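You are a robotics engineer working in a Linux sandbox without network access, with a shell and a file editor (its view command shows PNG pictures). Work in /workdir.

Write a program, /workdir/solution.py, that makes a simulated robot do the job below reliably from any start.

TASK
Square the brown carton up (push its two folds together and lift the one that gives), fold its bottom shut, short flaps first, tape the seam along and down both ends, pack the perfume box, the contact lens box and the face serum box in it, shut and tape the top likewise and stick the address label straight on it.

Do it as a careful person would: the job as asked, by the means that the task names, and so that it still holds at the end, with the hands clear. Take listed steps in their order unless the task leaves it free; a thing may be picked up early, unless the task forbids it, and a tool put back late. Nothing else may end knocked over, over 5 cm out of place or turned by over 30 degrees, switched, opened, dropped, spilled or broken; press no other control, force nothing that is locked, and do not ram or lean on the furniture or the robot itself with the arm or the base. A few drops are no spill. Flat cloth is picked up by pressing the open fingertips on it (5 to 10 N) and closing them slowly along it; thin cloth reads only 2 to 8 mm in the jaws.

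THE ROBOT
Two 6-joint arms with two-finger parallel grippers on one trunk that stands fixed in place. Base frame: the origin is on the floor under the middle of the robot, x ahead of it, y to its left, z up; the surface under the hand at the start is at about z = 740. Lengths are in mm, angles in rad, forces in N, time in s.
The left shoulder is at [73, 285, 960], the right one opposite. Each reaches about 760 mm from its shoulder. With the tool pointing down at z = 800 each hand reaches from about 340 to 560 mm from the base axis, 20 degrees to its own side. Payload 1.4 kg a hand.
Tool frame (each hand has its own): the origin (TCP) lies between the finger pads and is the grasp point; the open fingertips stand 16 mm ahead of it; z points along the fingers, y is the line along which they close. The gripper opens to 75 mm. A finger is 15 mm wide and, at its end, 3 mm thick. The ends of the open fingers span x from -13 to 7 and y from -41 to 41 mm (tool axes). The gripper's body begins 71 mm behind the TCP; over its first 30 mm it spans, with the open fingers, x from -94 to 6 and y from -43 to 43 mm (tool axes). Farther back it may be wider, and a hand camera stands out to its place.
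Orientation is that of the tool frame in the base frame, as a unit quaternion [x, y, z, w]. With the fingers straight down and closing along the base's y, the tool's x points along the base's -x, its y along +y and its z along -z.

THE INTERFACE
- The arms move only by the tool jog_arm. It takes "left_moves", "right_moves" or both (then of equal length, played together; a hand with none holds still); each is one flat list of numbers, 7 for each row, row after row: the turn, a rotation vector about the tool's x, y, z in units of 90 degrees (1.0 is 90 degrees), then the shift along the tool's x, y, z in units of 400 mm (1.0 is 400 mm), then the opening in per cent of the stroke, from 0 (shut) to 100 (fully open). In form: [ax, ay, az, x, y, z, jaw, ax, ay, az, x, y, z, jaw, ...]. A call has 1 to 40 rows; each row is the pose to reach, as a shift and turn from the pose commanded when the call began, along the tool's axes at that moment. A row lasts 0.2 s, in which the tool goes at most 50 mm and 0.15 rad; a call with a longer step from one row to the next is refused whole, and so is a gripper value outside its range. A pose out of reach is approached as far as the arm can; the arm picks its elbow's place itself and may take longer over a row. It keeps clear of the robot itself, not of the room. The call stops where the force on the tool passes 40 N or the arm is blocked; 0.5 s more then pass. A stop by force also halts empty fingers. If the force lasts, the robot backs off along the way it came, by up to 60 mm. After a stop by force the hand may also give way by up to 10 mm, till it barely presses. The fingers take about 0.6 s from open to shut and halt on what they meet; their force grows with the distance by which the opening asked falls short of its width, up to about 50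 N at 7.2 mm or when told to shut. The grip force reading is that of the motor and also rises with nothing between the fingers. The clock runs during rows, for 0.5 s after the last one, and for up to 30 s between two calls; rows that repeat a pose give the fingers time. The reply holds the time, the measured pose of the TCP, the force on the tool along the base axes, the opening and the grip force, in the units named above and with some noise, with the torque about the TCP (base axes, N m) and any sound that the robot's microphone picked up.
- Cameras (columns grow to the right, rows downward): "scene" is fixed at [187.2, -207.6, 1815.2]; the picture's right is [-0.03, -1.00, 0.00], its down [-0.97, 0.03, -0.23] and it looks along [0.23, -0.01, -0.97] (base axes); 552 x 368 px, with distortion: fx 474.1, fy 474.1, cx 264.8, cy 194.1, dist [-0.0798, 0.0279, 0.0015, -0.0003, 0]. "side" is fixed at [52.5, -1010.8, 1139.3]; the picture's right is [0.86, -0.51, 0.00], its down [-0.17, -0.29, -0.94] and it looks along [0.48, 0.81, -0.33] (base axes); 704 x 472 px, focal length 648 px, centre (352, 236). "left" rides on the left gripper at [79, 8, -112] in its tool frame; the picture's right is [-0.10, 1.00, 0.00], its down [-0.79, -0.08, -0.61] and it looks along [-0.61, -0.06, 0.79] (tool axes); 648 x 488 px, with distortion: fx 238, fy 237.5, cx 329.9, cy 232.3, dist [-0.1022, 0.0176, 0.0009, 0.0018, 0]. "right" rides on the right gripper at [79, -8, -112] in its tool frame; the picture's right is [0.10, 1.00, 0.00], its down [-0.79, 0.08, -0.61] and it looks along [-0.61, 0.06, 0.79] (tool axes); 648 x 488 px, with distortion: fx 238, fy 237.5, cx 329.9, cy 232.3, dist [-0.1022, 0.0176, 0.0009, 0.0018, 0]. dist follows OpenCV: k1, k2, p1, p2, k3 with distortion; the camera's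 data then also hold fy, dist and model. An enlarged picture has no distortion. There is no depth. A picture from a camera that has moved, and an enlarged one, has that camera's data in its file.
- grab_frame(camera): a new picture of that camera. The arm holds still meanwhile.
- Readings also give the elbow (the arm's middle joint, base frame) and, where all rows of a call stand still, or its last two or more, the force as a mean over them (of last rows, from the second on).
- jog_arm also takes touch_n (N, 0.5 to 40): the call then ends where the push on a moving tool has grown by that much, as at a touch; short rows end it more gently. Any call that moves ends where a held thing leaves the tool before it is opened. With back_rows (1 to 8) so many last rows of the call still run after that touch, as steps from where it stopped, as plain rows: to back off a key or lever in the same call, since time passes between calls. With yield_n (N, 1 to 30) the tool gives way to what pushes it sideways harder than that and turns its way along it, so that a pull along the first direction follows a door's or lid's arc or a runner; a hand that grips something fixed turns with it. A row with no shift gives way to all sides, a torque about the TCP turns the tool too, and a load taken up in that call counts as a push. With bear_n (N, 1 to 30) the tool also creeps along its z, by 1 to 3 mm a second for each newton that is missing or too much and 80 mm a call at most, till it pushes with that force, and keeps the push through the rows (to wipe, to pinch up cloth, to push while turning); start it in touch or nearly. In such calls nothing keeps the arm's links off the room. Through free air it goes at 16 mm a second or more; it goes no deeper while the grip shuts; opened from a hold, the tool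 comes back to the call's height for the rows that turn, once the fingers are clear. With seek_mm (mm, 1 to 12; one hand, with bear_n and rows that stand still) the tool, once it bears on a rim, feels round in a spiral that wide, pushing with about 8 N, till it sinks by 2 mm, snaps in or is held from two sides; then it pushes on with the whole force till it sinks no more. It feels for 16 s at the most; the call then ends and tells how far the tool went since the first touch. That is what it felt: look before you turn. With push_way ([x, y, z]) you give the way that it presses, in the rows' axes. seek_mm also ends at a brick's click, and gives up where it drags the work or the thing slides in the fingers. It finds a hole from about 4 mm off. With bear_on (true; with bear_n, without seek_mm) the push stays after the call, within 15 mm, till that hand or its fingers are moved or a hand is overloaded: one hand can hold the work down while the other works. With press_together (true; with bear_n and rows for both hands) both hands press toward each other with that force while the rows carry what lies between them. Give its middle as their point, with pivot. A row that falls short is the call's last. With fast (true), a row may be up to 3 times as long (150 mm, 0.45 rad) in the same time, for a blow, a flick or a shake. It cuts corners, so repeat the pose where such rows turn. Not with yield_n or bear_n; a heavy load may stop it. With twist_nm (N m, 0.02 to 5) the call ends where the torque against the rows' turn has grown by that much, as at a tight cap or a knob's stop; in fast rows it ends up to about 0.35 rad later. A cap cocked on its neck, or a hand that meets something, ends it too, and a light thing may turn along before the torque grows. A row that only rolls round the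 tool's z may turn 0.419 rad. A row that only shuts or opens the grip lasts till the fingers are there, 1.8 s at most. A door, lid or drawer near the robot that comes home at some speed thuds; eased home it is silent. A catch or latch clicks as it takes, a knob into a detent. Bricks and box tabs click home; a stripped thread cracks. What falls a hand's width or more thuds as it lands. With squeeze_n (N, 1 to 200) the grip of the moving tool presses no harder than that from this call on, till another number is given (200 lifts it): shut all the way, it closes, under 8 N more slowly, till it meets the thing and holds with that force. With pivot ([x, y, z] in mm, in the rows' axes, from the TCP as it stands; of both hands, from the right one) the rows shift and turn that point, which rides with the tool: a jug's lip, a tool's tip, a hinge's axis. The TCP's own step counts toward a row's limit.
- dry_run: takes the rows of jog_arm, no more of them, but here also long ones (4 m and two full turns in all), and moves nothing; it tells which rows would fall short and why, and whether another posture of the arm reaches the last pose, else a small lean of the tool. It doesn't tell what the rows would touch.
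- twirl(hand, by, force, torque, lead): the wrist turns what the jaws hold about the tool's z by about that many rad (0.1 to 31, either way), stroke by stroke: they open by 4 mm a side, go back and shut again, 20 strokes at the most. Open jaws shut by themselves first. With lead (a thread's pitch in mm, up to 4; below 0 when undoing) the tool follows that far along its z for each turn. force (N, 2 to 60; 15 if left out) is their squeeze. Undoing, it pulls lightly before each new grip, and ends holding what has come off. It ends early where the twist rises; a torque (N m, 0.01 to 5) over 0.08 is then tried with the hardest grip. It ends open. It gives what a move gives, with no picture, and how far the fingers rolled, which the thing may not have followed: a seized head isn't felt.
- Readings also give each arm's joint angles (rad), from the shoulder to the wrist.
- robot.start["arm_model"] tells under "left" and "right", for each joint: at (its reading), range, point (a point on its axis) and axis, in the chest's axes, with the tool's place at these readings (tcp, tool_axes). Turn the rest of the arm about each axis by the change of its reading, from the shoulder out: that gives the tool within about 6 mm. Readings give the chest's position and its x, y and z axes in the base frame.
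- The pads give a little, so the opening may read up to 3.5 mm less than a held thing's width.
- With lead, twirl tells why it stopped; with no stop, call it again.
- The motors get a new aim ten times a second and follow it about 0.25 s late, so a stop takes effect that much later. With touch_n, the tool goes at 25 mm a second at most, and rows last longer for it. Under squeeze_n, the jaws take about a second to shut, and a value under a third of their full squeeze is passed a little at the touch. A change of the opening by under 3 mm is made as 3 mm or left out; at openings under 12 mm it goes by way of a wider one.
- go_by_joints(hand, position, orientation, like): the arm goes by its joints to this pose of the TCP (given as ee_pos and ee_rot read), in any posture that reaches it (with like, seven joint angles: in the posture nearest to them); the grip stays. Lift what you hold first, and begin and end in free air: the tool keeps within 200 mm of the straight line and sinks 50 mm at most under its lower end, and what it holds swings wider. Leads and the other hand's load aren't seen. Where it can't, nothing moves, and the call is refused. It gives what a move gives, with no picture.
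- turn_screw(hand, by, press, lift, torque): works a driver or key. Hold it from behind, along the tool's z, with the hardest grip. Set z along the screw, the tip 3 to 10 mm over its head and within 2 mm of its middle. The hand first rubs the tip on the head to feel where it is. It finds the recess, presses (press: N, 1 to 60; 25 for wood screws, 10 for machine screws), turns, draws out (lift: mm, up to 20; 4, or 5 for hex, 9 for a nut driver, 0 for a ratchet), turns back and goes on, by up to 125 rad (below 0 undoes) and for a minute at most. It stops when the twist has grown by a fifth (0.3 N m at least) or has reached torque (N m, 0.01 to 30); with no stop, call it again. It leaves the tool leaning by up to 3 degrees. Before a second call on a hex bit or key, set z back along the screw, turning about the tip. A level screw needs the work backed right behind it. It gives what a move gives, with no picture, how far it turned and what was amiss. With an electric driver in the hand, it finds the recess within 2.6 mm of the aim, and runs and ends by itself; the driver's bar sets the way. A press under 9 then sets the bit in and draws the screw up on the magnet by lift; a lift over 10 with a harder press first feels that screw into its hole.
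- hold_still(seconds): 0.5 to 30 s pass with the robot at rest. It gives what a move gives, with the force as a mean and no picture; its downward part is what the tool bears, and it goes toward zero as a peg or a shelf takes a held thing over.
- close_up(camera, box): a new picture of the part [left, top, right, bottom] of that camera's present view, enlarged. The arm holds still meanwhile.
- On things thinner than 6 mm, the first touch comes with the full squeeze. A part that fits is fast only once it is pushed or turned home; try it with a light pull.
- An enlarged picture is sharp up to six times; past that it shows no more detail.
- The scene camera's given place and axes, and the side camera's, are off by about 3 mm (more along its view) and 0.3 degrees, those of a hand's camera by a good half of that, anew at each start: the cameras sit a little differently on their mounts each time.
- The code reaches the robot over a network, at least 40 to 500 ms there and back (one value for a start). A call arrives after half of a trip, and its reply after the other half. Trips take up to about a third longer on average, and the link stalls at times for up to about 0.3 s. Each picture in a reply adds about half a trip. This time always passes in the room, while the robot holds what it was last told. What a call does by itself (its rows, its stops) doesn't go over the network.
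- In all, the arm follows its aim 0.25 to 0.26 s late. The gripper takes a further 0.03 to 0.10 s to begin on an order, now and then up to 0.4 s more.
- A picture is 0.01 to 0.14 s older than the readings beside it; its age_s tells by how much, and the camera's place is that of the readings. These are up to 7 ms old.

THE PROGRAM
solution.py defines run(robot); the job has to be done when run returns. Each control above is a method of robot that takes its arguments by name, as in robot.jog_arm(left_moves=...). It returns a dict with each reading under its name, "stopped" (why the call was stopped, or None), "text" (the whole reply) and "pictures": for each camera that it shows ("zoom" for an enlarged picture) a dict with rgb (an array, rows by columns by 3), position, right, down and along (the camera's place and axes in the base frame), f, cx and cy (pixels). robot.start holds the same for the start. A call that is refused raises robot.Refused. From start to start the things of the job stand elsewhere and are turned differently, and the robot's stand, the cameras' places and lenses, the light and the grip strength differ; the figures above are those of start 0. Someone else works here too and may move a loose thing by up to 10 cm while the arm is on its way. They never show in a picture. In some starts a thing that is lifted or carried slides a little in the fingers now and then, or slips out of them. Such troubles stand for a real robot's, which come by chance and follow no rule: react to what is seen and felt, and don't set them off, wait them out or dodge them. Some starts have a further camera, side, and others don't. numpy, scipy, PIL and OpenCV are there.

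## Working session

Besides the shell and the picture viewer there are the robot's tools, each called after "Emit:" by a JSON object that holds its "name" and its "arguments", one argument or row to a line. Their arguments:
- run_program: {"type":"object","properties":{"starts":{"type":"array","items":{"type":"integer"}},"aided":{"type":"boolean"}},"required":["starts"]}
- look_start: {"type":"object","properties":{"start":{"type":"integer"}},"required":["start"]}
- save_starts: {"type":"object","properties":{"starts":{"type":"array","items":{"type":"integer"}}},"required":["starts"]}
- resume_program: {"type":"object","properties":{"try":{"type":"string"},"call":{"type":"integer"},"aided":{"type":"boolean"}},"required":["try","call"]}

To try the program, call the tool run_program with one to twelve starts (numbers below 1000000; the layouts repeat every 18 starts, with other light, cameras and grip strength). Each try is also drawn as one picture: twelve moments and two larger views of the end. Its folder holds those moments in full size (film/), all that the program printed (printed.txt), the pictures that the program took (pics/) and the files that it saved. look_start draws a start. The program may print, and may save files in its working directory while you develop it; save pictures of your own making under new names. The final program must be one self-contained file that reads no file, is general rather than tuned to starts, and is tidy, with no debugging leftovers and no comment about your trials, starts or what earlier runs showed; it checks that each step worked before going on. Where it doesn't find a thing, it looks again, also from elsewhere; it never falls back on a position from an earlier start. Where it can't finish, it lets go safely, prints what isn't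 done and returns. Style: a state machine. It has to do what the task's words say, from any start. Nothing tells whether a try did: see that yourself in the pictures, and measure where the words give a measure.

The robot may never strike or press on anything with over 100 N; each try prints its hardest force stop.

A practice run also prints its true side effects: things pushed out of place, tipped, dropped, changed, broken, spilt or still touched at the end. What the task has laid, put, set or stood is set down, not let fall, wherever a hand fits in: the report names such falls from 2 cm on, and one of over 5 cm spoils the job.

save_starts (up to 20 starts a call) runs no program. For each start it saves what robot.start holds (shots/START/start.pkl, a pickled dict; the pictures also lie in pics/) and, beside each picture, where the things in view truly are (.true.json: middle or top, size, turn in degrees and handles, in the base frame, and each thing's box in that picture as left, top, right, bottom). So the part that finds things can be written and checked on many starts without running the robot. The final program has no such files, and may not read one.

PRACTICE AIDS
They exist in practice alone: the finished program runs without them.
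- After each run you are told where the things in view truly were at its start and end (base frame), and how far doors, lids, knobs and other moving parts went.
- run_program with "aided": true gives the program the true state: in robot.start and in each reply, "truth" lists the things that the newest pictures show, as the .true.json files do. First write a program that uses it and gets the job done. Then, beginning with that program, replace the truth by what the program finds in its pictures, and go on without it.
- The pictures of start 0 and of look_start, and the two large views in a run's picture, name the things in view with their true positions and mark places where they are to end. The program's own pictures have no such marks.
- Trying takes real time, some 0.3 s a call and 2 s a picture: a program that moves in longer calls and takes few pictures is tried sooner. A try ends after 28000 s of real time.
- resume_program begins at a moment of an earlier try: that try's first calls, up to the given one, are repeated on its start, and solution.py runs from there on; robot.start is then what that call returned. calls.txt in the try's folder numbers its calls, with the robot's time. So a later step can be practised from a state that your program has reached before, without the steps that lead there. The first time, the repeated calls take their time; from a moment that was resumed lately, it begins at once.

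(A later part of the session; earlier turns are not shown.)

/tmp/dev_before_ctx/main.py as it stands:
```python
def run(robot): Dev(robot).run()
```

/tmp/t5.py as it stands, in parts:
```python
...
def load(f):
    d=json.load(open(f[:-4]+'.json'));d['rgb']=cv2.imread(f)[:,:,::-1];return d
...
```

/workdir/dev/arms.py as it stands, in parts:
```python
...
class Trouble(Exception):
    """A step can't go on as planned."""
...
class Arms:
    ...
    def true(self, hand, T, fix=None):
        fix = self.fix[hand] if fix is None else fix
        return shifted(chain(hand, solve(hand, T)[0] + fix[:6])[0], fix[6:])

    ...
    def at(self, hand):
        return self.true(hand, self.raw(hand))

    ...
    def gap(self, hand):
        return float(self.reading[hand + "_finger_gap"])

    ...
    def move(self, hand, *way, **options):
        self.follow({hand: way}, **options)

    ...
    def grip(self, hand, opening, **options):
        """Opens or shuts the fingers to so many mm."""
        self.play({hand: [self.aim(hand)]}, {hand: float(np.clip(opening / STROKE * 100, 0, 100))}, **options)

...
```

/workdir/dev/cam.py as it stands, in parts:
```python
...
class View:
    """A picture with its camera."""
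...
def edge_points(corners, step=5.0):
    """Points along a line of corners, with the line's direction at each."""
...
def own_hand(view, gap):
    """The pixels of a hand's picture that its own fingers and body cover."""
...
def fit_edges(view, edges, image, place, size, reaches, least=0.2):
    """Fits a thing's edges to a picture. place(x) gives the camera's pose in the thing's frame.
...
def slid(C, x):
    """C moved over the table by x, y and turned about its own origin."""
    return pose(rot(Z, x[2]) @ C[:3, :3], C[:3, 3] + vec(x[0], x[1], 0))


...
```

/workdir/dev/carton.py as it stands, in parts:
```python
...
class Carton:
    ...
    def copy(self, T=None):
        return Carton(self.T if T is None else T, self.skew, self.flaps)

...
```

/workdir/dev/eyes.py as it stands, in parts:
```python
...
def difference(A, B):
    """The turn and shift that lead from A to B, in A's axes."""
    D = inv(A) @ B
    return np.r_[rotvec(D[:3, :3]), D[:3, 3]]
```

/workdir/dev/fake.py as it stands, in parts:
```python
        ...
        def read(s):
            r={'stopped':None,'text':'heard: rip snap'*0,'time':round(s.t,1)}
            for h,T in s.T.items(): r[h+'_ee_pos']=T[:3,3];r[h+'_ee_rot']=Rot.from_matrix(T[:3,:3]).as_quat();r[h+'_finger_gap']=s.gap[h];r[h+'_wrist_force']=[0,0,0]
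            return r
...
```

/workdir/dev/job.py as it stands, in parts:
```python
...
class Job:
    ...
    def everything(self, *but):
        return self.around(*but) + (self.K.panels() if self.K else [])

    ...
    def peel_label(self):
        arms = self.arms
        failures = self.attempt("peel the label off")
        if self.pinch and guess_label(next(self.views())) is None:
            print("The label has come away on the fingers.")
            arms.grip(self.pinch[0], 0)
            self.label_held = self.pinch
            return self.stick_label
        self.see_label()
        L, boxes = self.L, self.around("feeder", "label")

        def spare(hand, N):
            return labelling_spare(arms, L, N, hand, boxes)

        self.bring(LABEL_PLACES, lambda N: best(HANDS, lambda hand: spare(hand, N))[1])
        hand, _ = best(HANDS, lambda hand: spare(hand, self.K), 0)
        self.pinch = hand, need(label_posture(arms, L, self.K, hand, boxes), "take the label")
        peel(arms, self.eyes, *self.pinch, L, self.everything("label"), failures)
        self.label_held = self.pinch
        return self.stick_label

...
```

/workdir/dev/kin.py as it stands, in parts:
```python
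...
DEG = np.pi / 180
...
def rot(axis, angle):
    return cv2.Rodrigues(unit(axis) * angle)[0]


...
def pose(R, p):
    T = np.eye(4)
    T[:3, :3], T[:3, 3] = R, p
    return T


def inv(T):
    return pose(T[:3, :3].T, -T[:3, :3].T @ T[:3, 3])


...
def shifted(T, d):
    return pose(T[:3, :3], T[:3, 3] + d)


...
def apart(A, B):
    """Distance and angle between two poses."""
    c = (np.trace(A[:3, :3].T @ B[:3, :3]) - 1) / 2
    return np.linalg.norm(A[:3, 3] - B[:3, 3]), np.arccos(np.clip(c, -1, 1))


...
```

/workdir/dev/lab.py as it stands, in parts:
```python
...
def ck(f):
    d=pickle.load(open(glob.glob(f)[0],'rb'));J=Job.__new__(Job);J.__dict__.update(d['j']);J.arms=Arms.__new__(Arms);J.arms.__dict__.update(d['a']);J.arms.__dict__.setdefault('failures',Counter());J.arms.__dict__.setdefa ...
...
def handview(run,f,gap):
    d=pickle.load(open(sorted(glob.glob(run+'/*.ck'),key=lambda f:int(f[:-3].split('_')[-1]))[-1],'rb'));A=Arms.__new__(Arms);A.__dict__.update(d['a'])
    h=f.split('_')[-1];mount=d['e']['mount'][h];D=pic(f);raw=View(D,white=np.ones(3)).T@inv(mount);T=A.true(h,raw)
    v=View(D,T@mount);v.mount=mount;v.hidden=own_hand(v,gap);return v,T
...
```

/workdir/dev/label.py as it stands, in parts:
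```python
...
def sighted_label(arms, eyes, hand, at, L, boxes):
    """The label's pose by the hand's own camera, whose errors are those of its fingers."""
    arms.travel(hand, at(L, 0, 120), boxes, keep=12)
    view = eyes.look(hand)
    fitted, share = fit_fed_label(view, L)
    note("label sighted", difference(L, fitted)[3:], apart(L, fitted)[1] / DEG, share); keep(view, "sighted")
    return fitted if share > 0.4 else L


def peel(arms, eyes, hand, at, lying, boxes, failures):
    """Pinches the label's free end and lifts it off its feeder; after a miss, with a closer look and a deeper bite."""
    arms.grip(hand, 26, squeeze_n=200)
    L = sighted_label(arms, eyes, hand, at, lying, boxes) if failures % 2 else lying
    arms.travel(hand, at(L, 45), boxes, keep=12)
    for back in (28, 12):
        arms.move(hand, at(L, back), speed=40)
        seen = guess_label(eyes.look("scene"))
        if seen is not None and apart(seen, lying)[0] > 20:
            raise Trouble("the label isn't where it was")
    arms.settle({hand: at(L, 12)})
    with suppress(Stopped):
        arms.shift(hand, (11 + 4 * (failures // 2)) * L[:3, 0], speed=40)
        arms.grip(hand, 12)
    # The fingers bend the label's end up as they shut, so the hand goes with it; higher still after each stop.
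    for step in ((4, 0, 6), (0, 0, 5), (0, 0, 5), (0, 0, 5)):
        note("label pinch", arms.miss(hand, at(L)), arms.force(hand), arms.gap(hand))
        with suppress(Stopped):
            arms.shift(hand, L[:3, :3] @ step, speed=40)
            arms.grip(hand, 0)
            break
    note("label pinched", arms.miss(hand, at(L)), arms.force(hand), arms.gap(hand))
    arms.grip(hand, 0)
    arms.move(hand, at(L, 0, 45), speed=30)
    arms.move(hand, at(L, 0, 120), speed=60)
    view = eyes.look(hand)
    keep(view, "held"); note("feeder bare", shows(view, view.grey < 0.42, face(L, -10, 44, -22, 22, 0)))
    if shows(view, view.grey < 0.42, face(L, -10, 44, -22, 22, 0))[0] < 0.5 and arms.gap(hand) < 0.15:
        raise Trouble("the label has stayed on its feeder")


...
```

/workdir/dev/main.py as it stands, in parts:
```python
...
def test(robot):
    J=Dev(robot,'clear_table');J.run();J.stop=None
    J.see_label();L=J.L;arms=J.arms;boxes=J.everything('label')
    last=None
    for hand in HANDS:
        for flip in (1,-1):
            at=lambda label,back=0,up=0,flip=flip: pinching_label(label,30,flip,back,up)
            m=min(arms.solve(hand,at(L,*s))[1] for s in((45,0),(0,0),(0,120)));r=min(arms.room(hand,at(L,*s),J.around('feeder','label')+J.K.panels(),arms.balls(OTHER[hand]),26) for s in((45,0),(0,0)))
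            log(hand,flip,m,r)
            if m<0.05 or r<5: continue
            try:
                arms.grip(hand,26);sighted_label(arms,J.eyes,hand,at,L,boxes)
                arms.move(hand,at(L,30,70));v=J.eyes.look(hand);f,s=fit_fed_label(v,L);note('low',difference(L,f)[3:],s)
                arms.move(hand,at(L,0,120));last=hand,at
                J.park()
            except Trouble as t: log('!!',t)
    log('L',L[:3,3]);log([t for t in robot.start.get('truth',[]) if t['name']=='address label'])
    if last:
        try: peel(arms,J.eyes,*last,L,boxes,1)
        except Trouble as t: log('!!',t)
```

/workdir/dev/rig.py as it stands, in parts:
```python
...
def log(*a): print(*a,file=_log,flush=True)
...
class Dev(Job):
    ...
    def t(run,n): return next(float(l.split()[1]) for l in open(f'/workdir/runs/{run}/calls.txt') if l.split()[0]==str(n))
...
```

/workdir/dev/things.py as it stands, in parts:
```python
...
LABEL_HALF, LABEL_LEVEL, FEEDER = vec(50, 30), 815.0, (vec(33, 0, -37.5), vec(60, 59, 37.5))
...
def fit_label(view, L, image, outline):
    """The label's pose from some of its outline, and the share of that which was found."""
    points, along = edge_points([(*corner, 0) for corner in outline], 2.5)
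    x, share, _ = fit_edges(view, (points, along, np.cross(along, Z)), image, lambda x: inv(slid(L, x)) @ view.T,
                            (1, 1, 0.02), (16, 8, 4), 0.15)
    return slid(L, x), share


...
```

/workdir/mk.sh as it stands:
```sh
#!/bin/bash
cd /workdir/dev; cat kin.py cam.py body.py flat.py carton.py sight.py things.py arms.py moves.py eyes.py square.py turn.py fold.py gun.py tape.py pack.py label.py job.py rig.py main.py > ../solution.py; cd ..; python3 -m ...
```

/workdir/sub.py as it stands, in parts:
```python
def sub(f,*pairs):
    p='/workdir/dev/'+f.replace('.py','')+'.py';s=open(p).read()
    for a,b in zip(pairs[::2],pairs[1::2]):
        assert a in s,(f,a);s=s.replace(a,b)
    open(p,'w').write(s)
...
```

View /tmp/a.png

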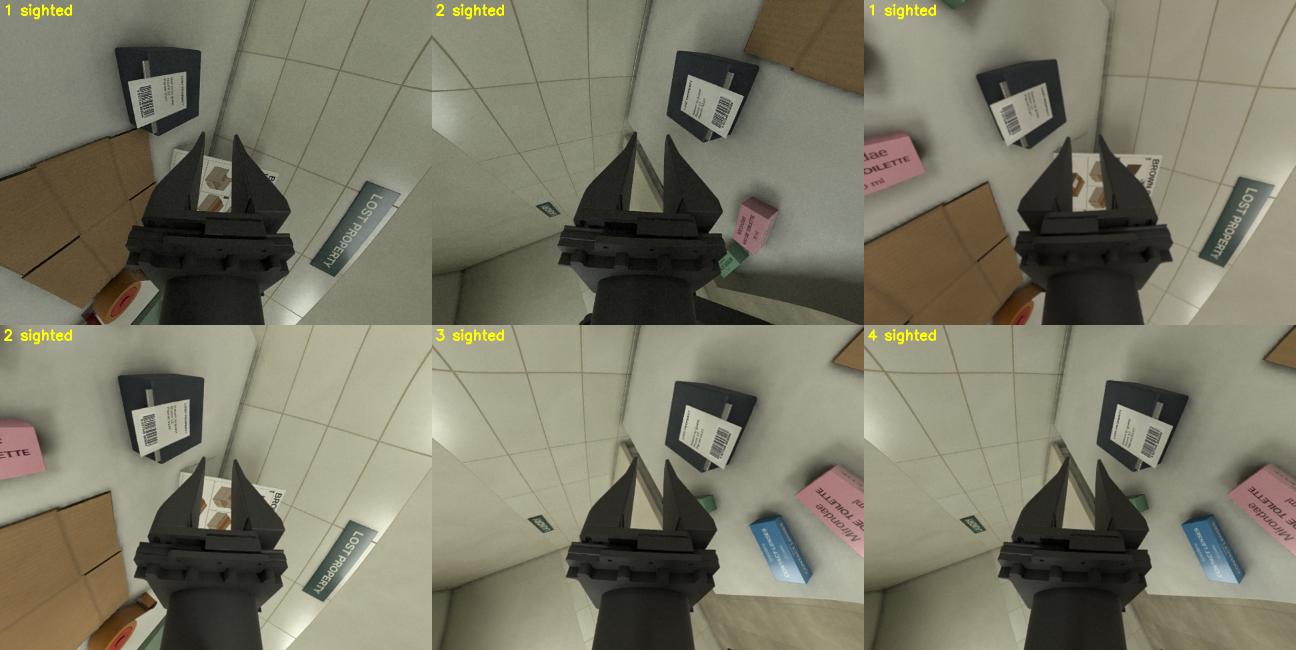

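```bash
cd /workdir && sed -n 1,50p dev/lab.py | cut -c1-220 | head -30; ls runs/109_start8026/pics | tail -12; grep -n "def true" -A14 dev/arms.py
```

```text
"""offline: all modules, ideal arms"""
import os,sys,types,numpy as np
os.makedirs('/tmp/fake',exist_ok=True);_d=os.getcwd();os.chdir('/tmp/fake')
_src=open('/workdir/solution.py').read()
exec(compile(_src,'solution.py','exec'),globals());os.chdir(_d)
import pickle,json,glob
class _R: start=pickle.load(open('/workdir/shots/8/start.pkl','rb'))
a=Arms(_R())
def truth(i):
    T={}
    for f in glob.glob(f'/workdir/shots/{i}/pics/*.true.json'):
        for t in json.load(open(f))['things']: T[t['name']]=t
    return T
def seen(f):
    (rgb,fo,c,T,white),K=pickle.load(open(f,'rb'))
    v=View(dict(rgb=rgb,f=fo[0],fy=fo[1],cx=c[0]+.5,cy=c[1]+.5),T,white)
    return Sight(v,np.zeros(rgb.shape[:2],bool),False),K
def tile(ims,n,w=500):
    ims=[cv2.resize(i if i.ndim==3 else np.dstack([i]*3),(w,w*3//4),interpolation=cv2.INTER_AREA) for i in ims]
    ims+=[np.zeros_like(ims[0])]*(-len(ims)%n)
    cv2.imwrite('/tmp/a.png',np.vstack([np.hstack(ims[i:i+n]) for i in range(0,len(ims),n)])[:,:,::-1])
def ck(f):
    d=pickle.load(open(glob.glob(f)[0],'rb'));J=Job.__new__(Job);J.__dict__.update(d['j']);J.arms=Arms.__new__(Arms);J.arms.__dict__.update(d['a']);J.arms.__dict__.setdefault('failures',Counter());J.arms.__dict__.setdefa
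def why(arms,hand,steps,gap,others=None):
    for n,(T,avoid,touch) in enumerate(steps):
        q,m=arms.solve(hand,T);b=arms.balls(hand,T,gap);depth=(b[:,:3]-T[:3,3])@T[:3,2]+b[:,3];hind=(depth<-12)|(np.arange(len(b))>=2*len(FINGER))
        def w(bs,bx):
            if not bx: return '-'
            D=np.array([box_distance(*x,bs) for x in bx]);i,j=np.unravel_index(D.argmin(),D.shape);return f'{D.min():.0f}(box{i},ball{j})'
        print(' ',n,f'reach {m/DEG*2-6:.0f} j{np.minimum(q-Q_LOW,Q_HIGH-q).argmin()}','avoid',w(b,avoid),'touch',w(b[hind],touch+[TOP]),f'own {arms.own_room(hand,T,b):.0f}','' if others is None else round(ball_clearance(
097_zoom.json
097_zoom.png
098_right.json
098_right.png
100_zoom.json
100_zoom.png
102_scene.json
102_scene.png
104_scene.json
104_scene.png
115_right.json
115_right.png
73:    def true(self, hand, T, fix=None):
74-        fix = self.fix[hand] if fix is None else fix
75-        return shifted(chain(hand, solve(hand, T)[0] + fix[:6])[0], fix[6:])
76-
77-    def solve(self, hand, T):
78-        """The motors' angles for a true pose, and their distance from the joints' ends."""
79-        q, margin = solve(hand, shifted(T, -self.fix[hand][6:]))
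80-        own = q - self.fix[hand][:6]
81-        return own, min(margin, np.min(own - Q_LOW), np.min(Q_HIGH - own))
82-
83-    def forward(self, hand, q):
84-        return shifted(chain(hand, q + self.fix[hand][:6])[0], self.fix[hand][6:])
85-
86-    def at(self, hand):
87-        return self.true(hand, self.raw(hand))
```

```bash
cd /workdir && sed -n 30,50p dev/lab.py | cut -c1-250; cat > /tmp/t.py <<'E'
exec(open('/workdir/dev/lab.py').read())
for s,Lp,yaw in((8010,(508,-87),19),(8011,(626.2,71.9),22),(8020,(481.3,175.1),-4),(8026,(538.6,134.6),20)):
    J=ck(f'runs/109_start{s}/clear_table_52.ck');L=pose(rot(Z,yaw*DEG),(*Lp,815))
    fs=[f for f in sorted(glob.glob(f'runs/109_start{s}/pics/*.json')) if ('left' in f or 'right' in f) and 'true' not in f]
    for f in fs[-9:]:
        hand='left' if 'left' in f else 'right'
        d=json.load(open(f));d['rgb']=cv2.imread(f[:-5]+'.png')[:,:,::-1].copy()
        raw=View(d,white=np.ones(3)).T@inv(J.eyes.mount[hand])
        T=J.arms.true(hand,raw)
        if abs(T[2,2]+0.5)>0.1: continue
        v=View(d,T@J.eyes.mount[hand]);v.hidden=own_hand(v,26)
        solid=cv2.morphologyEx(v.grey,cv2.MORPH_CLOSE,np.ones((7,7),np.uint8));a,b=LABEL_HALF
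        out=[]
        for outline,img in((((-15,-b),(a,-b),(a,b),(-15,b)),solid),(((-a,-b),(a,-b),(a,b),(-a,b),(-a,-b)),solid),(((-a,-b),(a,-b),(a,b),(-a,b),(-a,-b)),v.grey)):
            points,along=edge_points([(*c,0) for c in outline],2.5)
            mv=lambda x:shifted(slid(L,x),x[3]*Z)
            x,share,_=fit_edges(v,(points,along,np.cross(along,Z)),img,lambda x:inv(mv(x))@v.T,(1,1,.02,1),(16,8,4),0.1)
            out+=[np.round(difference(L,mv(x))[3:],1),round(share,2)]
        print(s,os.path.basename(f)[:9],f'h{T[2,3]-815:.0f}',*out)
E
python3 /tmp/t.py; cat /tmp/mcout.txt
```

```text
        print(' ',n,f'reach {m/DEG*2-6:.0f} j{np.minimum(q-Q_LOW,Q_HIGH-q).argmin()}','avoid',w(b,avoid),'touch',w(b[hind],touch+[TOP]),f'own {arms.own_room(hand,T,b):.0f}','' if others is None else round(ball_clearance(b,others)-10))
_choose=choose
def explain(f):
    global choose
    def c(arms,hand,at,options,steps,gap,enough,others=None):
        p=_choose(arms,hand,at,options,steps,gap,enough,others);print(hand,p.at and p.at.args,round(p.spare,1));p.at and why(arms,hand,steps(p.at),gap,others);return p
    choose=c
    try: return f()
    finally: choose=_choose
def pic(f):
    d=json.load(open(f+'.json'));d['rgb']=cv2.imread(f+'.png')[:,:,::-1];return d
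def handview(run,f,gap):
    d=pickle.load(open(sorted(glob.glob(run+'/*.ck'),key=lambda f:int(f[:-3].split('_')[-1]))[-1],'rb'));A=Arms.__new__(Arms);A.__dict__.update(d['a'])
    h=f.split('_')[-1];mount=d['e']['mount'][h];D=pic(f);raw=View(D,white=np.ones(3)).T@inv(mount);T=A.true(h,raw)
    v=View(D,T@mount);v.mount=mount;v.hidden=own_hand(v,gap);return v,T
def picsat(run,n,k=1,cam=None):
    """the last k pictures (of a camera) taken up to call n"""
    calls=[l.split() for l in open(run+'/calls.txt') if l[0].isdigit()]
    m=sum(1 for c in calls if int(c[0])<=n and c[-1] in('grab_frame','close_up'))
    fs=[f[:-4] for f in sorted(glob.glob(run+'/pics/*.png'),key=lambda f:int(f.split('/')[-1].split('_')[0])) if not f.split('/')[-1].startswith('000')]
    return [f for f in fs[:m] if cam is None or f.endswith(cam)][-k:]Traceback (most recent call last):
  File "/tmp/t.py", line 8, in <module>
    raw=View(d,white=np.ones(3)).T@inv(J.eyes.mount[hand])
                                       ^^^^^^
AttributeError: 'Job' object has no attribute 'eyes'
```

```bash
cd /workdir && python3 - <<'E'
s=open('/tmp/t.py').read()
a=s.index("        d=json.load");b=s.index("        solid=")
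s=s[:a]+"        v,T=handview(f'runs/109_start{s}',f[:-5],26)\n        if abs(T[2,2]+0.5)>0.1: continue\n"+s[b:]
open('/tmp/t.py','w').write(s)
E
python3 /tmp/t.py; cat /tmp/mcout.txt
```

```text
8010 068_right h127 [ 5.8  1.1 -0.9] 1.0 [ 5.9  1.2 -1. ] 1.0 [ 5.5  1.3 -0.5] 1.0
8010 070_right h80 [ 5.1  2.2 -2.1] 1.0 [ 4.8  2.3 -2.1] 0.99 [ 4.4  2.5 -1.7] 1.0
8010 078_right h126 [ 6.6 -5.1  0.8] 1.0 [ 7.1 -5.   0.3] 1.0 [ 6.2 -5.3  1.3] 1.0
8010 080_right h78 [ 6.7 -3.5 -0.3] 1.0 [ 5.9 -3.7  0. ] 0.99 [ 5.5 -3.8  0.4] 1.0
8010 088_right h127 [ 6.8 -5.   0.9] 1.0 [ 7.1 -5.   0.6] 1.0 [ 6.2 -5.2  1.4] 1.0
8010 106_right h128 [0. 0. 0.] 0.0 [0. 0. 0.] 0.0 [0. 0. 0.] 0.0Traceback (most recent call last):
  File "/tmp/t.py", line 3, in <module>
    J=ck(f'runs/109_start{s}/clear_table_52.ck');L=pose(rot(Z,yaw*DEG),(*Lp,815))
  File "<string>", line 23, in ck
AttributeError: 'numpy.float64' object has no attribute 'park'
```

```bash
cd /workdir && sed -i "s/J=ck(f'runs\/109_start{s}\/clear_table_52.ck');//" /tmp/t.py && python3 /tmp/t.py | tail -n +7; cat /tmp/mcout.txt; ps aux | grep fake.py | head -3
```

```text
8011 068_left. h128 [ 2.7 -0.9  3.9] 1.0 [ 3.3 -1.   3.3] 1.0 [ 2.  -0.6  4.3] 1.0
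8011 070_left. h80 [ 2.  -1.9  2.8] 0.97 [ 0.8 -1.6  3.2] 0.94 [ 0.5 -1.5  3.5] 0.95
8011 078_right h128 [ 3.9 -0.1  7.6] 1.0 [2.9 0.1 7.9] 0.98 [2.4 0.2 8.3] 1.0
8011 080_right h79 [3.2 2.2 7.1] 1.0 [-0.2  2.9  8.2] 0.95 [-0.3  2.9  8.2] 0.98
8011 088_right h132 [ 1.6 -3.6 10.2] 1.0 [ 3.1 -3.3  8.9] 1.0 [ 2.1 -3.6  9.8] 1.0
8011 090_right h79 [-0.3 -1.5  7.7] 0.99 [-0.9 -1.8  8. ] 0.88 [-1.1 -1.9  8.1] 0.9
8011 098_right h124 [ 1.8 -4.2 10.1] 1.0 [ 3.  -3.9  9. ] 1.0 [ 2.  -4.2  9.8] 1.0
8011 116_right h126 [0. 0. 0.] 0.0 [0. 0. 0.] 0.0 [0. 0. 0.] 0.0
8020 067_left. h126 [3.3 3.9 2.6] 1.0 [3.2 3.9 2.4] 1.0 [2.  4.2 3.4] 1.0
8020 069_left. h79 [2.2 3.1 2. ] 1.0 [0.3 3.5 2.6] 0.98 [-0.   3.7  2.9] 0.99
8020 077_left. h127 [3.6 4.6 2.6] 1.0 [3.5 4.6 2.4] 1.0 [2.3 4.9 3.5] 1.0
8020 094_left. h128 [0. 0. 0.] 0.0 [0. 0. 0.] 0.0 [0. 0. 0.] 0.0
8026 068_left. h127 [-1.1 -1.6  0.4] 1.0 [ 0.6 -2.2 -1.3] 1.0 [-0.5 -1.7 -0.1] 1.0
8026 070_left. h78 [-2.8 -3.3 -0.2] 0.93 [-2.4 -3.5 -0.7] 0.89 [-2.8 -3.3 -0.3] 0.9
8026 078_right h127 [ 5.4 -2.4  7.5] 1.0 [ 4.3 -2.2  8. ] 1.0 [ 4.1 -2.1  8.1] 1.0
8026 080_right h77 [ 5.  -0.2  6.9] 1.0 [1.4 0.6 8. ] 0.94 [1.5 0.6 8. ] 0.96
8026 088_right h130 [4.8 0.2 9.7] 1.0 [5.3 0.2 9.1] 1.0 [ 4.  -0.2 10.3] 1.0
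8026 090_right h80 [4.  1.9 9.3] 1.0 [ 1.7  1.3 10.4] 0.88 [ 1.6  1.2 10.6] 0.88
8026 098_right h129 [ 5.6 -1.2  9.8] 1.0 [ 5.9 -1.1  9.3] 1.0 [ 4.8 -1.5 10.3] 1.0
8026 115_right h123 [0. 0. 0.] 0.0 [0. 0. 0.] 0.0 [0. 0. 0.] 0.0
```

```bash
cd /workdir && cat > /tmp/e.py <<'E'
from sub import *
sub('things','''    """The label's pose from some of its outline, and the share of that which was found."""
    points, along = edge_points([(*corner, 0) for corner in outline], 2.5)
    x, share, _ = fit_edges(view, (points, along, np.cross(along, Z)), image, lambda x: inv(slid(L, x)) @ view.T,
                            (1, 1, 0.02), (16, 8, 4), 0.15)
    return slid(L, x), share
''','''    """The label's pose from some of its outline, and the share of that which was found. A hand's camera tells its height too."""
    def moved(x):
        return shifted(slid(L, x), x[3:].sum() * Z)

    points, along = edge_points([(*corner, 0) for corner in outline], 2.5)
    x, share, _ = fit_edges(view, (points, along, np.cross(along, Z)), image, lambda x: inv(moved(x)) @ view.T,
                            (1, 1, 0.02) if view.mount is None else (1, 1, 0.02, 1), (16, 8, 4), 0.15)
    return moved(x), share
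''')
sub('label','''    return fitted if share > 0.4 else L


def peel(arms, eyes, hand, at, lying, boxes, failures):
    """Pinches the label's free end and lifts it off its feeder; after a miss, with a closer look and a deeper bite."""
''','''    return fitted if share > 0.8 and apart(L, fitted)[0] < 25 else L


def peel(arms, eyes, hand, at, lying, boxes, deeper):
    """Pinches the label's free end and lifts it off its feeder."""
''','''boxes) if failures % 2 else lying''','boxes)','''(11 + 4 * (failures // 2))''','(11 + deeper)',
'''    arms.grip(hand, 0)
    arms.move(hand, at(L, 0, 45), speed=30)
''','''    arms.grip(hand, 0)
    if arms.gap(hand) > 1.5:
        arms.grip(hand, 26)
        arms.move(hand, at(L, 45), speed=40)
        raise Trouble("the fingers have caught the label's feeder")
    arms.move(hand, at(L, 0, 45), speed=30)
''')
sub('job','self.everything("label"), failures)','self.everything("label"), (0, 3, -3)[failures % 3])')
E
PYTHONPATH=. python3 /tmp/e.py; sed -i 's/peel(arms,J.eyes,\*last,L,boxes,1)/peel(arms,J.eyes,*last,L,boxes,0)/' dev/main.py; python3 - <<'E'
s=open('/workdir/dev/main.py').read()
a=s.index("            try:\n                arms.grip");b=s.index("    log('L'")
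s=s[:a]+"            last=hand,at\n"+s[b:]
open('/workdir/dev/main.py','w').write(s)
E
cat /tmp/mcout.txt; pgrep -f fake.py; grep -n "def apart" -A4 dev/kin.py; grep -n "def grip" -A16 dev/arms.py; sed -n '/def let_go/,$p' dev/job.py
```

```text
7485
8516
8518
74:def apart(A, B):
75-    """Distance and angle between two poses."""
76-    c = (np.trace(A[:3, :3].T @ B[:3, :3]) - 1) / 2
77-    return np.linalg.norm(A[:3, 3] - B[:3, 3]), np.arccos(np.clip(c, -1, 1))
78-
202:    def grip(self, hand, opening, **options):
203-        """Opens or shuts the fingers to so many mm."""
204-        self.play({hand: [self.aim(hand)]}, {hand: float(np.clip(opening / STROKE * 100, 0, 100))}, **options)
205-
206-    def settle(self, goals, within=0.6, tries=3):
207-        """Trims the aims till the hands are read at their goals."""
208-        for _ in range(tries):
209-            off = {h: T for h, T in goals.items()
210-                   if apart(T, self.at(h))[0] > within or apart(T, self.at(h))[1] > within / 100}
211-            if not off:
212-                return
213-            if max(np.linalg.norm(self.miss(h)) for h in off) > 20:
214-                raise Trouble("a hand is held up by something")
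215-            self.follow({h: [T @ inv(self.at(h)) @ self.aim(h)] for h, T in off.items()})
216-
217-    def levers(self, hand, T, on_tool):
218-        """Joint torques (N mm) for each newton along the base axes at a point of the tool."""
    def let_go(self, anywhere):
        """Puts down what the hands hold, but for the label, and draws them back."""
        arms = self.arms
        for hand in HANDS:
            if anywhere and arms.load[hand] is not None and arms.gap(hand) > 15:
                with suppress(Trouble):
                    arms.lower(hand, [shifted(arms.aim(hand), -down * Z) for down in range(10, 300, 10)])
                arms.load[hand] = None
        if self.grip is not None and arms.load[RIGHT] is not None:
            arms.back_off(LEFT)
            arms.back_off(RIGHT, Z)
            self.return_gun()
        if self.good_held and arms.load[self.good_held[1]] is not None and arms.gap(self.good_held[1]) > 15:
            self.set_down()
        self.grip = self.good_held = None
        for hand in HANDS:
            if not self.label_held or self.label_held[0] != hand:
                arms.load[hand] = None
                if arms.gap(hand) > 0.6:
                    arms.grip(hand, max(arms.gap(hand) + 12, 30), squeeze_n=200)
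                arms.back_off(hand)
        self.park()

    def recover(self, state, trouble):
        """Lets go, looks at everything anew, and tells which state to go on with."""
        print(f"{state.__name__}: {trouble}")
        note("TROUBLE", state.__name__, trouble)
        for anywhere in (False, False, True, True):
            with suppress(*self.faults):
                self.let_go(anywhere)
                if isinstance(trouble, Spent) or self.counts["trouble"] > 20:
                    break
                self.counts["trouble"] += 1
                return self.look_anew(state)
        return None

    def look_anew(self, state):
        if self.front is None:
            return self.find_flat
        if state == self.square:
            self.see_raised()
        if state in (self.clear_table, self.lay_ready) or self.K.skew < GAPING * DEG:
            state = self.clear_table
            self.see_flat()
        else:
            self.see(8 * (not self.taped), 25)
        if state == self.pack:
            with suppress(Trouble):
                self.look_inside()
        with suppress(Trouble):
            self.see_gun()
        for name in list(self.goods):
            self.see_good(name)
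        return state

    def undone(self):
        steps = [("taping the bottom", self.taped.get(BOTTOM)), *[(f"packing the {name}", name in self.inside) for name in GOODS],
                 ("taping the top", self.taped.get(LID)), ("the label", self.labelled), ("putting the tape gun back", self.tidied)]
        return ", ".join(step for step, done in steps if not done)


def run(robot):
    Job(robot).run()
```

```bash
cd /workdir && ./mk.sh; cat dev/main.py
```

```text
def run(robot):
    try: test(robot)
    except Exception as t: log("CRASH",repr(t),traceback.extract_tb(t.__traceback__)[-1])
def test(robot):
    J=Dev(robot,'clear_table');J.run();J.stop=None
    J.see_label();L=J.L;arms=J.arms;boxes=J.everything('label')
    last=None
    for hand in HANDS:
        for flip in (1,-1):
            at=lambda label,back=0,up=0,flip=flip: pinching_label(label,30,flip,back,up)
            m=min(arms.solve(hand,at(L,*s))[1] for s in((45,0),(0,0),(0,120)));r=min(arms.room(hand,at(L,*s),J.around('feeder','label')+J.K.panels(),arms.balls(OTHER[hand]),26) for s in((45,0),(0,0)))
            log(hand,flip,m,r)
            if m<0.05 or r<5: continue
            last=hand,at
    log('L',L[:3,3]);log([t for t in robot.start.get('truth',[]) if t['name']=='address label'])
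    if last:
        try: peel(arms,J.eyes,*last,L,boxes,0)
        except Trouble as t: log('!!',t)
```

Emit:
{"name": "run_program", "arguments": {
  "starts": [8026,8011,8013,8017,7008]
}}

```text
start 8026: the program ran to its end; ended at 90 s after 75 calls; force stops 0; side effects: lp label is still touched; picture: runs/110_start8026/film.png
truly, at the start (base frame, mm): brown carton middle [394.0, -113.0, 742.0], turned -83.0 degrees; perfume box middle [370.0, 85.0, 758.0], turned 8.0 degrees; brown carton inside top [350.0, -119.0, 818.0], turned -83.0 degrees; contact lens box middle [348.0, 194.0, 753.0], turned -10.0 degrees; face serum box middle [486.0, 309.0, 757.0], turned -114.0 degrees; address label middle [542.0, 134.0, 815.0], turned -70.0 degrees; brown carton left bottom flap middle [306.0, -94.0, 748.0], turned to 0.0 degrees (shut 90.0, open 0.0); brown carton front bottom flap middle [306.0, -124.0, 742.0], turned to 0.0 degrees (shut 90.0, open 0.0); brown carton left wall middle [390.0, -83.0, 748.0], turned to 2.0 degrees (shut 90.0, open 0.0); brown carton left top flap middle [475.0, -73.0, 748.0], turned to 0.0 degrees (shut 90.0, open 0.0); brown carton back bottom flap middle [324.0, -273.0, 751.0], turned to 0.0 degrees (shut 90.0, open 0.0); brown carton front top flap middle [482.0, -102.0, 742.0], turned to 0.0 degrees (shut 90.0, open 0.0); brown carton back wall middle [412.0, -262.0, 751.0], turned to 178.0 degrees (shut 90.0, open 0.0); brown carton right bottom flap middle [332.0, -302.0, 744.0], turned to -0.0 degrees (shut 90.0, open 0.0); brown carton right wall middle [416.0, -292.0, 744.0], turned to 2.0 degrees (shut 90.0, open 0.0); label feeder middle [573.0, 145.0, 777.0], turned -70.0 degrees
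truly, at the end (base frame, mm): brown carton middle [394.0, -113.0, 742.0], turned -83.0 degrees; perfume box middle [370.0, 85.0, 758.0], turned 8.0 degrees; brown carton inside top [350.0, -119.0, 818.0], turned -83.0 degrees; contact lens box middle [348.0, 194.0, 753.0], turned -10.0 degrees; face serum box middle [486.0, 309.0, 757.0], turned -114.0 degrees; address label middle [536.0, 132.0, 910.0], turned -69.0 degrees; label feeder middle [573.0, 145.0, 777.0], turned -70.0 degrees; brown carton left top flap middle [475.0, -73.0, 748.0], turned to 0.0 degrees (shut 90.0, open 0.0); brown carton front top flap middle [482.0, -102.0, 742.0], turned to 0.0 degrees (shut 90.0, open 0.0); brown carton left wall middle [390.0, -83.0, 748.0], turned to 2.0 degrees (shut 90.0, open 0.0); brown carton left bottom flap middle [306.0, -94.0, 748.0], turned to 0.0 degrees (shut 90.0, open 0.0); brown carton front bottom flap middle [306.0, -124.0, 742.0], turned to 0.0 degrees (shut 90.0, open 0.0); brown carton back top flap middle [501.0, -251.0, 751.0], turned to 0.0 degrees (shut 90.0, open 0.0); brown carton back wall middle [412.0, -262.0, 751.0], turned to 178.0 degrees (shut 90.0, open 0.0); brown carton leaflet middle [815.0, -181.0, 873.0], turned -81.0 degrees
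truly, parts that move: brown carton left bottom flap turns from 90 (shut) to 0 (open) degrees: 0 at the start, 0 to 0 on the way, 0 at the end; brown carton front bottom flap turns from 90 (shut) to 0 (open) degrees: 0 at the start, 0 to 0 on the way, 0 at the end; brown carton left wall turns from 90 (shut) to 0 (open) degrees: 2 at the start, 2 to 2 on the way, 2 at the end; brown carton left top flap turns from 90 (shut) to 0 (open) degrees: 0 at the start, 0 to 0 on the way, 0 at the end; brown carton back bottom flap turns from 90 (shut) to 0 (open) degrees: 0 at the start, 0 to 0 on the way, 0 at the end; brown carton front top flap turns from 90 (shut) to 0 (open) degrees: 0 at the start, 0 to 0 on the way, 0 at the end; brown carton back wall turns from 90 (shut) to 0 (open) degrees: 178 at the start, 178 to 178 on the way, 178 at the end; brown carton right bottom flap turns from 90 (shut) to 0 (open) degrees: -0 at the start, -0 to -0 on the way, -0 at the end

start 8011: the program ran to its end; ended at 91 s after 75 calls; force stops 0; side effects: lp label is still touched; picture: runs/110_start8011/film.png
truly, at the start (base frame, mm): brown carton middle [529.0, -151.0, 742.0], turned -72.0 degrees; perfume box middle [381.0, 36.0, 758.0], turned -178.0 degrees; brown carton inside top [486.0, -165.0, 818.0], turned -72.0 degrees; contact lens box middle [420.0, 220.0, 753.0], turned 142.0 degrees; face serum box middle [490.0, 38.0, 757.0], turned 33.0 degrees; address label middle [618.0, 68.0, 815.0], turned -68.0 degrees; brown carton left bottom flap middle [439.0, -149.0, 748.0], turned to 0.0 degrees (shut 90.0, open 0.0); brown carton front bottom flap middle [444.0, -179.0, 742.0], turned to 0.0 degrees (shut 90.0, open 0.0); brown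 carton back bottom flap middle [490.0, -321.0, 751.0], turned to 0.0 degrees (shut 90.0, open 0.0); brown carton left wall middle [520.0, -123.0, 748.0], turned to 2.0 degrees (shut 90.0, open 0.0); brown carton right bottom flap middle [503.0, -349.0, 744.0], turned to -0.0 degrees (shut 90.0, open 0.0); brown carton back wall middle [575.0, -294.0, 751.0], turned to 178.0 degrees (shut 90.0, open 0.0); brown carton right wall middle [584.0, -323.0, 744.0], turned to 2.0 degrees (shut 90.0, open 0.0); brown carton left top flap middle [601.0, -97.0, 748.0], turned to 0.0 degrees (shut 90.0, open 0.0); brown carton front top flap middle [613.0, -124.0, 742.0], turned to 0.0 degrees (shut 90.0, open 0.0); brown carton back top flap middle [659.0, -267.0, 751.0], turned to 0.0 degrees (shut 90.0, open 0.0)
truly, at the end (base frame, mm): brown carton middle [529.0, -151.0, 742.0], turned -72.0 degrees; perfume box middle [381.0, 36.0, 758.0], turned -178.0 degrees; brown carton inside top [486.0, -165.0, 818.0], turned -72.0 degrees; contact lens box middle [420.0, 220.0, 753.0], turned 142.0 degrees; face serum box middle [490.0, 38.0, 757.0], turned 33.0 degrees; address label middle [610.0, 66.0, 913.0], turned -68.0 degrees; label feeder middle [649.0, 80.0, 777.0], turned -68.0 degrees; brown carton left top flap middle [601.0, -97.0, 748.0], turned to 0.0 degrees (shut 90.0, open 0.0); brown carton left wall middle [520.0, -123.0, 748.0], turned to 2.0 degrees (shut 90.0, open 0.0); brown carton front top flap middle [613.0, -124.0, 742.0], turned to 0.0 degrees (shut 90.0, open 0.0); brown carton left bottom flap middle [439.0, -149.0, 748.0], turned to 0.0 degrees (shut 90.0, open 0.0); brown carton front bottom flap middle [444.0, -179.0, 742.0], turned to 0.0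 degrees (shut 90.0, open 0.0); brown carton back top flap middle [659.0, -267.0, 751.0], turned to 0.0 degrees (shut 90.0, open 0.0); brown carton back wall middle [575.0, -294.0, 751.0], turned to 178.0 degrees (shut 90.0, open 0.0); brown carton leaflet middle [856.0, -222.0, 873.0], turned -88.0 degrees; brown carton right top flap middle [665.0, -297.0, 744.0], turned to -0.0 degrees (shut 90.0, open 0.0)
truly, parts that move: brown carton left bottom flap turns from 90 (shut) to 0 (open) degrees: 0 at the start, 0 to 0 on the way, 0 at the end; brown carton front bottom flap turns from 90 (shut) to 0 (open) degrees: 0 at the start, 0 to 0 on the way, 0 at the end; brown carton back bottom flap turns from 90 (shut) to 0 (open) degrees: 0 at the start, 0 to 0 on the way, 0 at the end; brown carton left wall turns from 90 (shut) to 0 (open) degrees: 2 at the start, 2 to 2 on the way, 2 at the end; brown carton right bottom flap turns from 90 (shut) to 0 (open) degrees: -0 at the start, -0 to -0 on the way, -0 at the end; brown carton back wall turns from 90 (shut) to 0 (open) degrees: 178 at the start, 178 to 178 on the way, 178 at the end; brown carton right wall turns from 90 (shut) to 0 (open) degrees: 2 at the start, 2 to 2 on the way, 2 at the end; brown carton left top flap turns from 90 (shut) to 0 (open) degrees: 0 at the start, 0 to 0 on the way, 0 at the end

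start 8013: the program ran to its end; ended at 110 s after 73 calls; force stops 0; side effects: lp label is still touched; picture: runs/110_start8013/film.png
truly, at the start (base frame, mm): brown carton middle [489.0, -87.0, 742.0], turned -63.0 degrees; perfume box middle [468.0, 170.0, 758.0], turned 47.0 degrees; brown carton inside top [449.0, -108.0, 818.0], turned -63.0 degrees; contact lens box middle [400.0, 319.0, 753.0], turned -66.0 degrees; face serum box middle [590.0, 282.0, 757.0], turned 6.0 degrees; address label middle [602.0, 121.0, 815.0], turned -67.0 degrees; brown carton left bottom flap middle [400.0, -100.0, 748.0], turned to 0.0 degrees (shut 90.0, open 0.0); brown carton front bottom flap middle [410.0, -128.0, 742.0], turned to 0.0 degrees (shut 90.0, open 0.0); brown carton left wall middle [475.0, -61.0, 748.0], turned to 2.0 degrees (shut 90.0, open 0.0); brown carton back bottom flap middle [479.0, -261.0, 751.0], turned to 0.0 degrees (shut 90.0, open 0.0); brown carton right bottom flap middle [496.0, -286.0, 744.0], turned to -0.0 degrees (shut 90.0, open 0.0); brown carton left top flap middle [550.0, -22.0, 748.0], turned to 0.0 degrees (shut 90.0, open 0.0); brown carton back wall middle [558.0, -220.0, 751.0], turned to 178.0 degrees (shut 90.0, open 0.0); brown carton front top flap middle [568.0, -47.0, 742.0], turned to 0.0 degrees (shut 90.0, open 0.0)
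truly, at the end (base frame, mm): brown carton middle [489.0, -87.0, 742.0], turned -63.0 degrees; perfume box middle [468.0, 170.0, 758.0], turned 47.0 degrees; brown carton inside top [449.0, -108.0, 818.0], turned -63.0 degrees; contact lens box middle [400.0, 319.0, 753.0], turned -66.0 degrees; face serum box middle [590.0, 282.0, 757.0], turned 6.0 degrees; address label middle [594.0, 117.0, 910.0], turned -67.0 degrees; label feeder middle [632.0, 134.0, 777.0], turned -67.0 degrees; brown carton left top flap middle [550.0, -22.0, 748.0], turned to 0.0 degrees (shut 90.0, open 0.0); brown carton front top flap middle [568.0, -47.0, 742.0], turned to 0.0 degrees (shut 90.0, open 0.0); brown carton left wall middle [475.0, -61.0, 748.0], turned to 2.0 degrees (shut 90.0, open 0.0); brown carton left bottom flap middle [400.0, -100.0, 748.0], turned to 0.0 degrees (shut 90.0, open 0.0); brown carton front bottom flap middle [410.0, -128.0, 742.0], turned to 0.0 degrees (shut 90.0, open 0.0); brown carton back top flap middle [637.0, -180.0, 751.0], turned to 0.0 degrees (shut 90.0, open 0.0); brown carton back wall middle [558.0, -220.0, 751.0], turned to 178.0 degrees (shut 90.0, open 0.0); brown carton leaflet middle [803.0, -193.0, 873.0], turned -79.0 degrees; brown carton back bottom flap middle [479.0, -261.0, 751.0], turned to 0.0 degrees (shut 90.0, open 0.0)
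truly, parts that move: brown carton left bottom flap turns from 90 (shut) to 0 (open) degrees: 0 at the start, 0 to 0 on the way, 0 at the end; brown carton front bottom flap turns from 90 (shut) to 0 (open) degrees: 0 at the start, 0 to 0 on the way, 0 at the end; brown carton left wall turns from 90 (shut) to 0 (open) degrees: 2 at the start, 2 to 2 on the way, 2 at the end; brown carton back bottom flap turns from 90 (shut) to 0 (open) degrees: 0 at the start, 0 to 0 on the way, 0 at the end; brown carton right bottom flap turns from 90 (shut) to 0 (open) degrees: -0 at the start, -0 to -0 on the way, -0 at the end; brown carton left top flap turns from 90 (shut) to 0 (open) degrees: 0 at the start, 0 to 0 on the way, 0 at the end; brown carton back wall turns from 90 (shut) to 0 (open) degrees: 178 at the start, 178 to 178 on the way, 178 at the end; brown carton front top flap turns from 90 (shut) to 0 (open) degrees: 0 at the start, 0 to 0 on the way, 0 at the end

start 8017: the program ran to its end; ended at 100 s after 75 calls; force stops 0; side effects: lp label is still touched; picture: runs/110_start8017/film.png
truly, at the start (base frame, mm): brown carton middle [400.0, -65.0, 742.0], turned -90.0 degrees; perfume box middle [387.0, 112.0, 758.0], turned 179.0 degrees; brown carton inside top [355.0, -65.0, 818.0], turned -90.0 degrees; contact lens box middle [488.0, 273.0, 753.0], turned 177.0 degrees; face serum box middle [404.0, 296.0, 757.0], turned -89.0 degrees; address label middle [498.0, 150.0, 815.0], turned -90.0 degrees; brown carton front bottom flap middle [311.0, -65.0, 742.0], turned to 0.0 degrees (shut 90.0, open 0.0); brown carton left bottom flap middle [315.0, -35.0, 748.0], turned to 0.0 degrees (shut 90.0, open 0.0); brown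 carton back bottom flap middle [311.0, -215.0, 751.0], turned to 0.0 degrees (shut 90.0, open 0.0); brown carton left wall middle [400.0, -35.0, 748.0], turned to 2.0 degrees (shut 90.0, open 0.0); brown carton back wall middle [400.0, -215.0, 751.0], turned to 178.0 degrees (shut 90.0, open 0.0); brown carton left top flap middle [485.0, -35.0, 748.0], turned to 0.0 degrees (shut 90.0, open 0.0); brown carton front top flap middle [489.0, -65.0, 742.0], turned to 0.0 degrees (shut 90.0, open 0.0); brown carton back top flap middle [489.0, -215.0, 751.0], turned to 0.0 degrees (shut 90.0, open 0.0); label feeder middle [531.0, 150.0, 777.0], turned -90.0 degrees; red tape gun middle [424.0, -476.0, 769.0], turned 10.0 degrees
truly, at the end (base frame, mm): brown carton middle [400.0, -65.0, 742.0], turned -90.0 degrees; perfume box middle [387.0, 112.0, 758.0], turned 179.0 degrees; brown carton inside top [355.0, -65.0, 818.0], turned -90.0 degrees; contact lens box middle [488.0, 273.0, 753.0], turned 177.0 degrees; face serum box middle [404.0, 296.0, 757.0], turned -89.0 degrees; address label middle [490.0, 150.0, 915.0], turned -90.0 degrees; label feeder middle [531.0, 150.0, 777.0], turned -90.0 degrees; brown carton left top flap middle [485.0, -35.0, 748.0], turned to 0.0 degrees (shut 90.0, open 0.0); brown carton left wall middle [400.0, -35.0, 748.0], turned to 2.0 degrees (shut 90.0, open 0.0); brown carton front top flap middle [489.0, -65.0, 742.0], turned to 0.0 degrees (shut 90.0, open 0.0); brown carton left bottom flap middle [315.0, -35.0, 748.0], turned to 0.0 degrees (shut 90.0, open 0.0); brown carton front bottom flap middle [311.0, -65.0, 742.0], turned to 0.0 degrees (shut 90.0, open 0.0); brown carton back top flap middle [489.0, -215.0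, 751.0], turned to 0.0 degrees (shut 90.0, open 0.0); brown carton back wall middle [400.0, -215.0, 751.0], turned to 178.0 degrees (shut 90.0, open 0.0); brown carton back bottom flap middle [311.0, -215.0, 751.0], turned to 0.0 degrees (shut 90.0, open 0.0)
truly, parts that move: brown carton front bottom flap turns from 90 (shut) to 0 (open) degrees: 0 at the start, 0 to 0 on the way, 0 at the end; brown carton left bottom flap turns from 90 (shut) to 0 (open) degrees: 0 at the start, 0 to 0 on the way, 0 at the end; brown carton back bottom flap turns from 90 (shut) to 0 (open) degrees: 0 at the start, 0 to 0 on the way, 0 at the end; brown carton left wall turns from 90 (shut) to 0 (open) degrees: 2 at the start, 2 to 2 on the way, 2 at the end; brown carton back wall turns from 90 (shut) to 0 (open) degrees: 178 at the start, 178 to 178 on the way, 178 at the end; brown carton left top flap turns from 90 (shut) to 0 (open) degrees: 0 at the start, 0 to 0 on the way, 0 at the end; brown carton front top flap turns from 90 (shut) to 0 (open) degrees: 0 at the start, 0 to 0 on the way, 0 at the end; brown carton back top flap turns from 90 (shut) to 0 (open) degrees: 0 at the start, 0 to 0 on the way, 0 at the end

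start 7008: the program ran to its end; ended at 130 s after 75 calls; force stops 0; side effects: lp label is still touched; picture: runs/110_start7008/film.png
truly, at the start (base frame, mm): brown carton middle [343.0, -190.0, 742.0], turned -95.0 degrees; perfume box middle [325.0, 132.0, 758.0], turned -164.0 degrees; brown carton inside top [299.0, -186.0, 818.0], turned -95.0 degrees; contact lens box middle [422.0, 24.0, 753.0], turned 85.0 degrees; face serum box middle [423.0, 293.0, 757.0], turned -72.0 degrees; address label middle [528.0, 90.0, 815.0], turned -81.0 degrees; brown carton left bottom flap middle [261.0, -153.0, 748.0], turned to 0.0 degrees (shut 90.0, open 0.0); brown carton left wall middle [346.0, -160.0, 748.0], turned to 2.0 degrees (shut 90.0, open 0.0); brown carton front bottom flap middle [255.0, -182.0, 742.0], turned to 0.0 degrees (shut 90.0, open 0.0); brown carton left top flap middle [430.0, -168.0, 748.0], turned to 0.0 degrees (shut 90.0, open 0.0); brown carton front top flap middle [432.0, -198.0, 742.0], turned to 0.0 degrees (shut 90.0, open 0.0); label feeder middle [560.0, 95.0, 777.0], turned -81.0 degrees; brown carton back bottom flap middle [241.0, -332.0, 751.0], turned to 0.0 degrees (shut 90.0, open 0.0); brown carton back wall middle [330.0, -340.0, 751.0], turned to 178.0 degrees (shut 90.0, open 0.0); brown carton right bottom flap middle [242.0, -362.0, 744.0], turned to -0.0 degrees (shut 90.0, open 0.0); brown carton right wall middle [327.0, -370.0, 744.0], turned to 2.0 degrees (shut 90.0, open 0.0)
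truly, at the end (base frame, mm): brown carton middle [343.0, -190.0, 742.0], turned -95.0 degrees; perfume box middle [325.0, 132.0, 758.0], turned -164.0 degrees; brown carton inside top [299.0, -186.0, 818.0], turned -95.0 degrees; contact lens box middle [422.0, 24.0, 753.0], turned 85.0 degrees; face serum box middle [423.0, 293.0, 757.0], turned -72.0 degrees; address label middle [520.0, 92.0, 912.0], turned -81.0 degrees; label feeder middle [560.0, 95.0, 777.0], turned -81.0 degrees; brown carton left top flap middle [430.0, -168.0, 748.0], turned to 0.0 degrees (shut 90.0, open 0.0); brown carton left wall middle [346.0, -160.0, 748.0], turned to 2.0 degrees (shut 90.0, open 0.0); brown carton front top flap middle [432.0, -198.0, 742.0], turned to 0.0 degrees (shut 90.0, open 0.0); brown carton left bottom flap middle [261.0, -153.0, 748.0], turned to 0.0 degrees (shut 90.0, open 0.0); brown carton leaflet middle [772.0, -144.0, 873.0], turned -89.0 degrees; brown carton front bottom flap middle [255.0, -182.0, 742.0], turned to 0.0 degrees (shut 90.0, open 0.0)
truly, parts that move: brown carton left bottom flap turns from 90 (shut) to 0 (open) degrees: 0 at the start, 0 to 0 on the way, 0 at the end; brown carton left wall turns from 90 (shut) to 0 (open) degrees: 2 at the start, 2 to 2 on the way, 2 at the end; brown carton front bottom flap turns from 90 (shut) to 0 (open) degrees: 0 at the start, 0 to 0 on the way, 0 at the end; brown carton left top flap turns from 90 (shut) to 0 (open) degrees: 0 at the start, 0 to 0 on the way, 0 at the end; brown carton front top flap turns from 90 (shut) to 0 (open) degrees: 0 at the start, 0 to 0 on the way, 0 at the end; brown carton back bottom flap turns from 90 (shut) to 0 (open) degrees: 0 at the start, 0 to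 0 on the way, 0 at the end; brown carton back wall turns from 90 (shut) to 0 (open) degrees: 178 at the start, 178 to 178 on the way, 178 at the end; brown carton right bottom flap turns from 90 (shut) to 0 (open) degrees: -0 at the start, -0 to -0 on the way, -0 at the end
```

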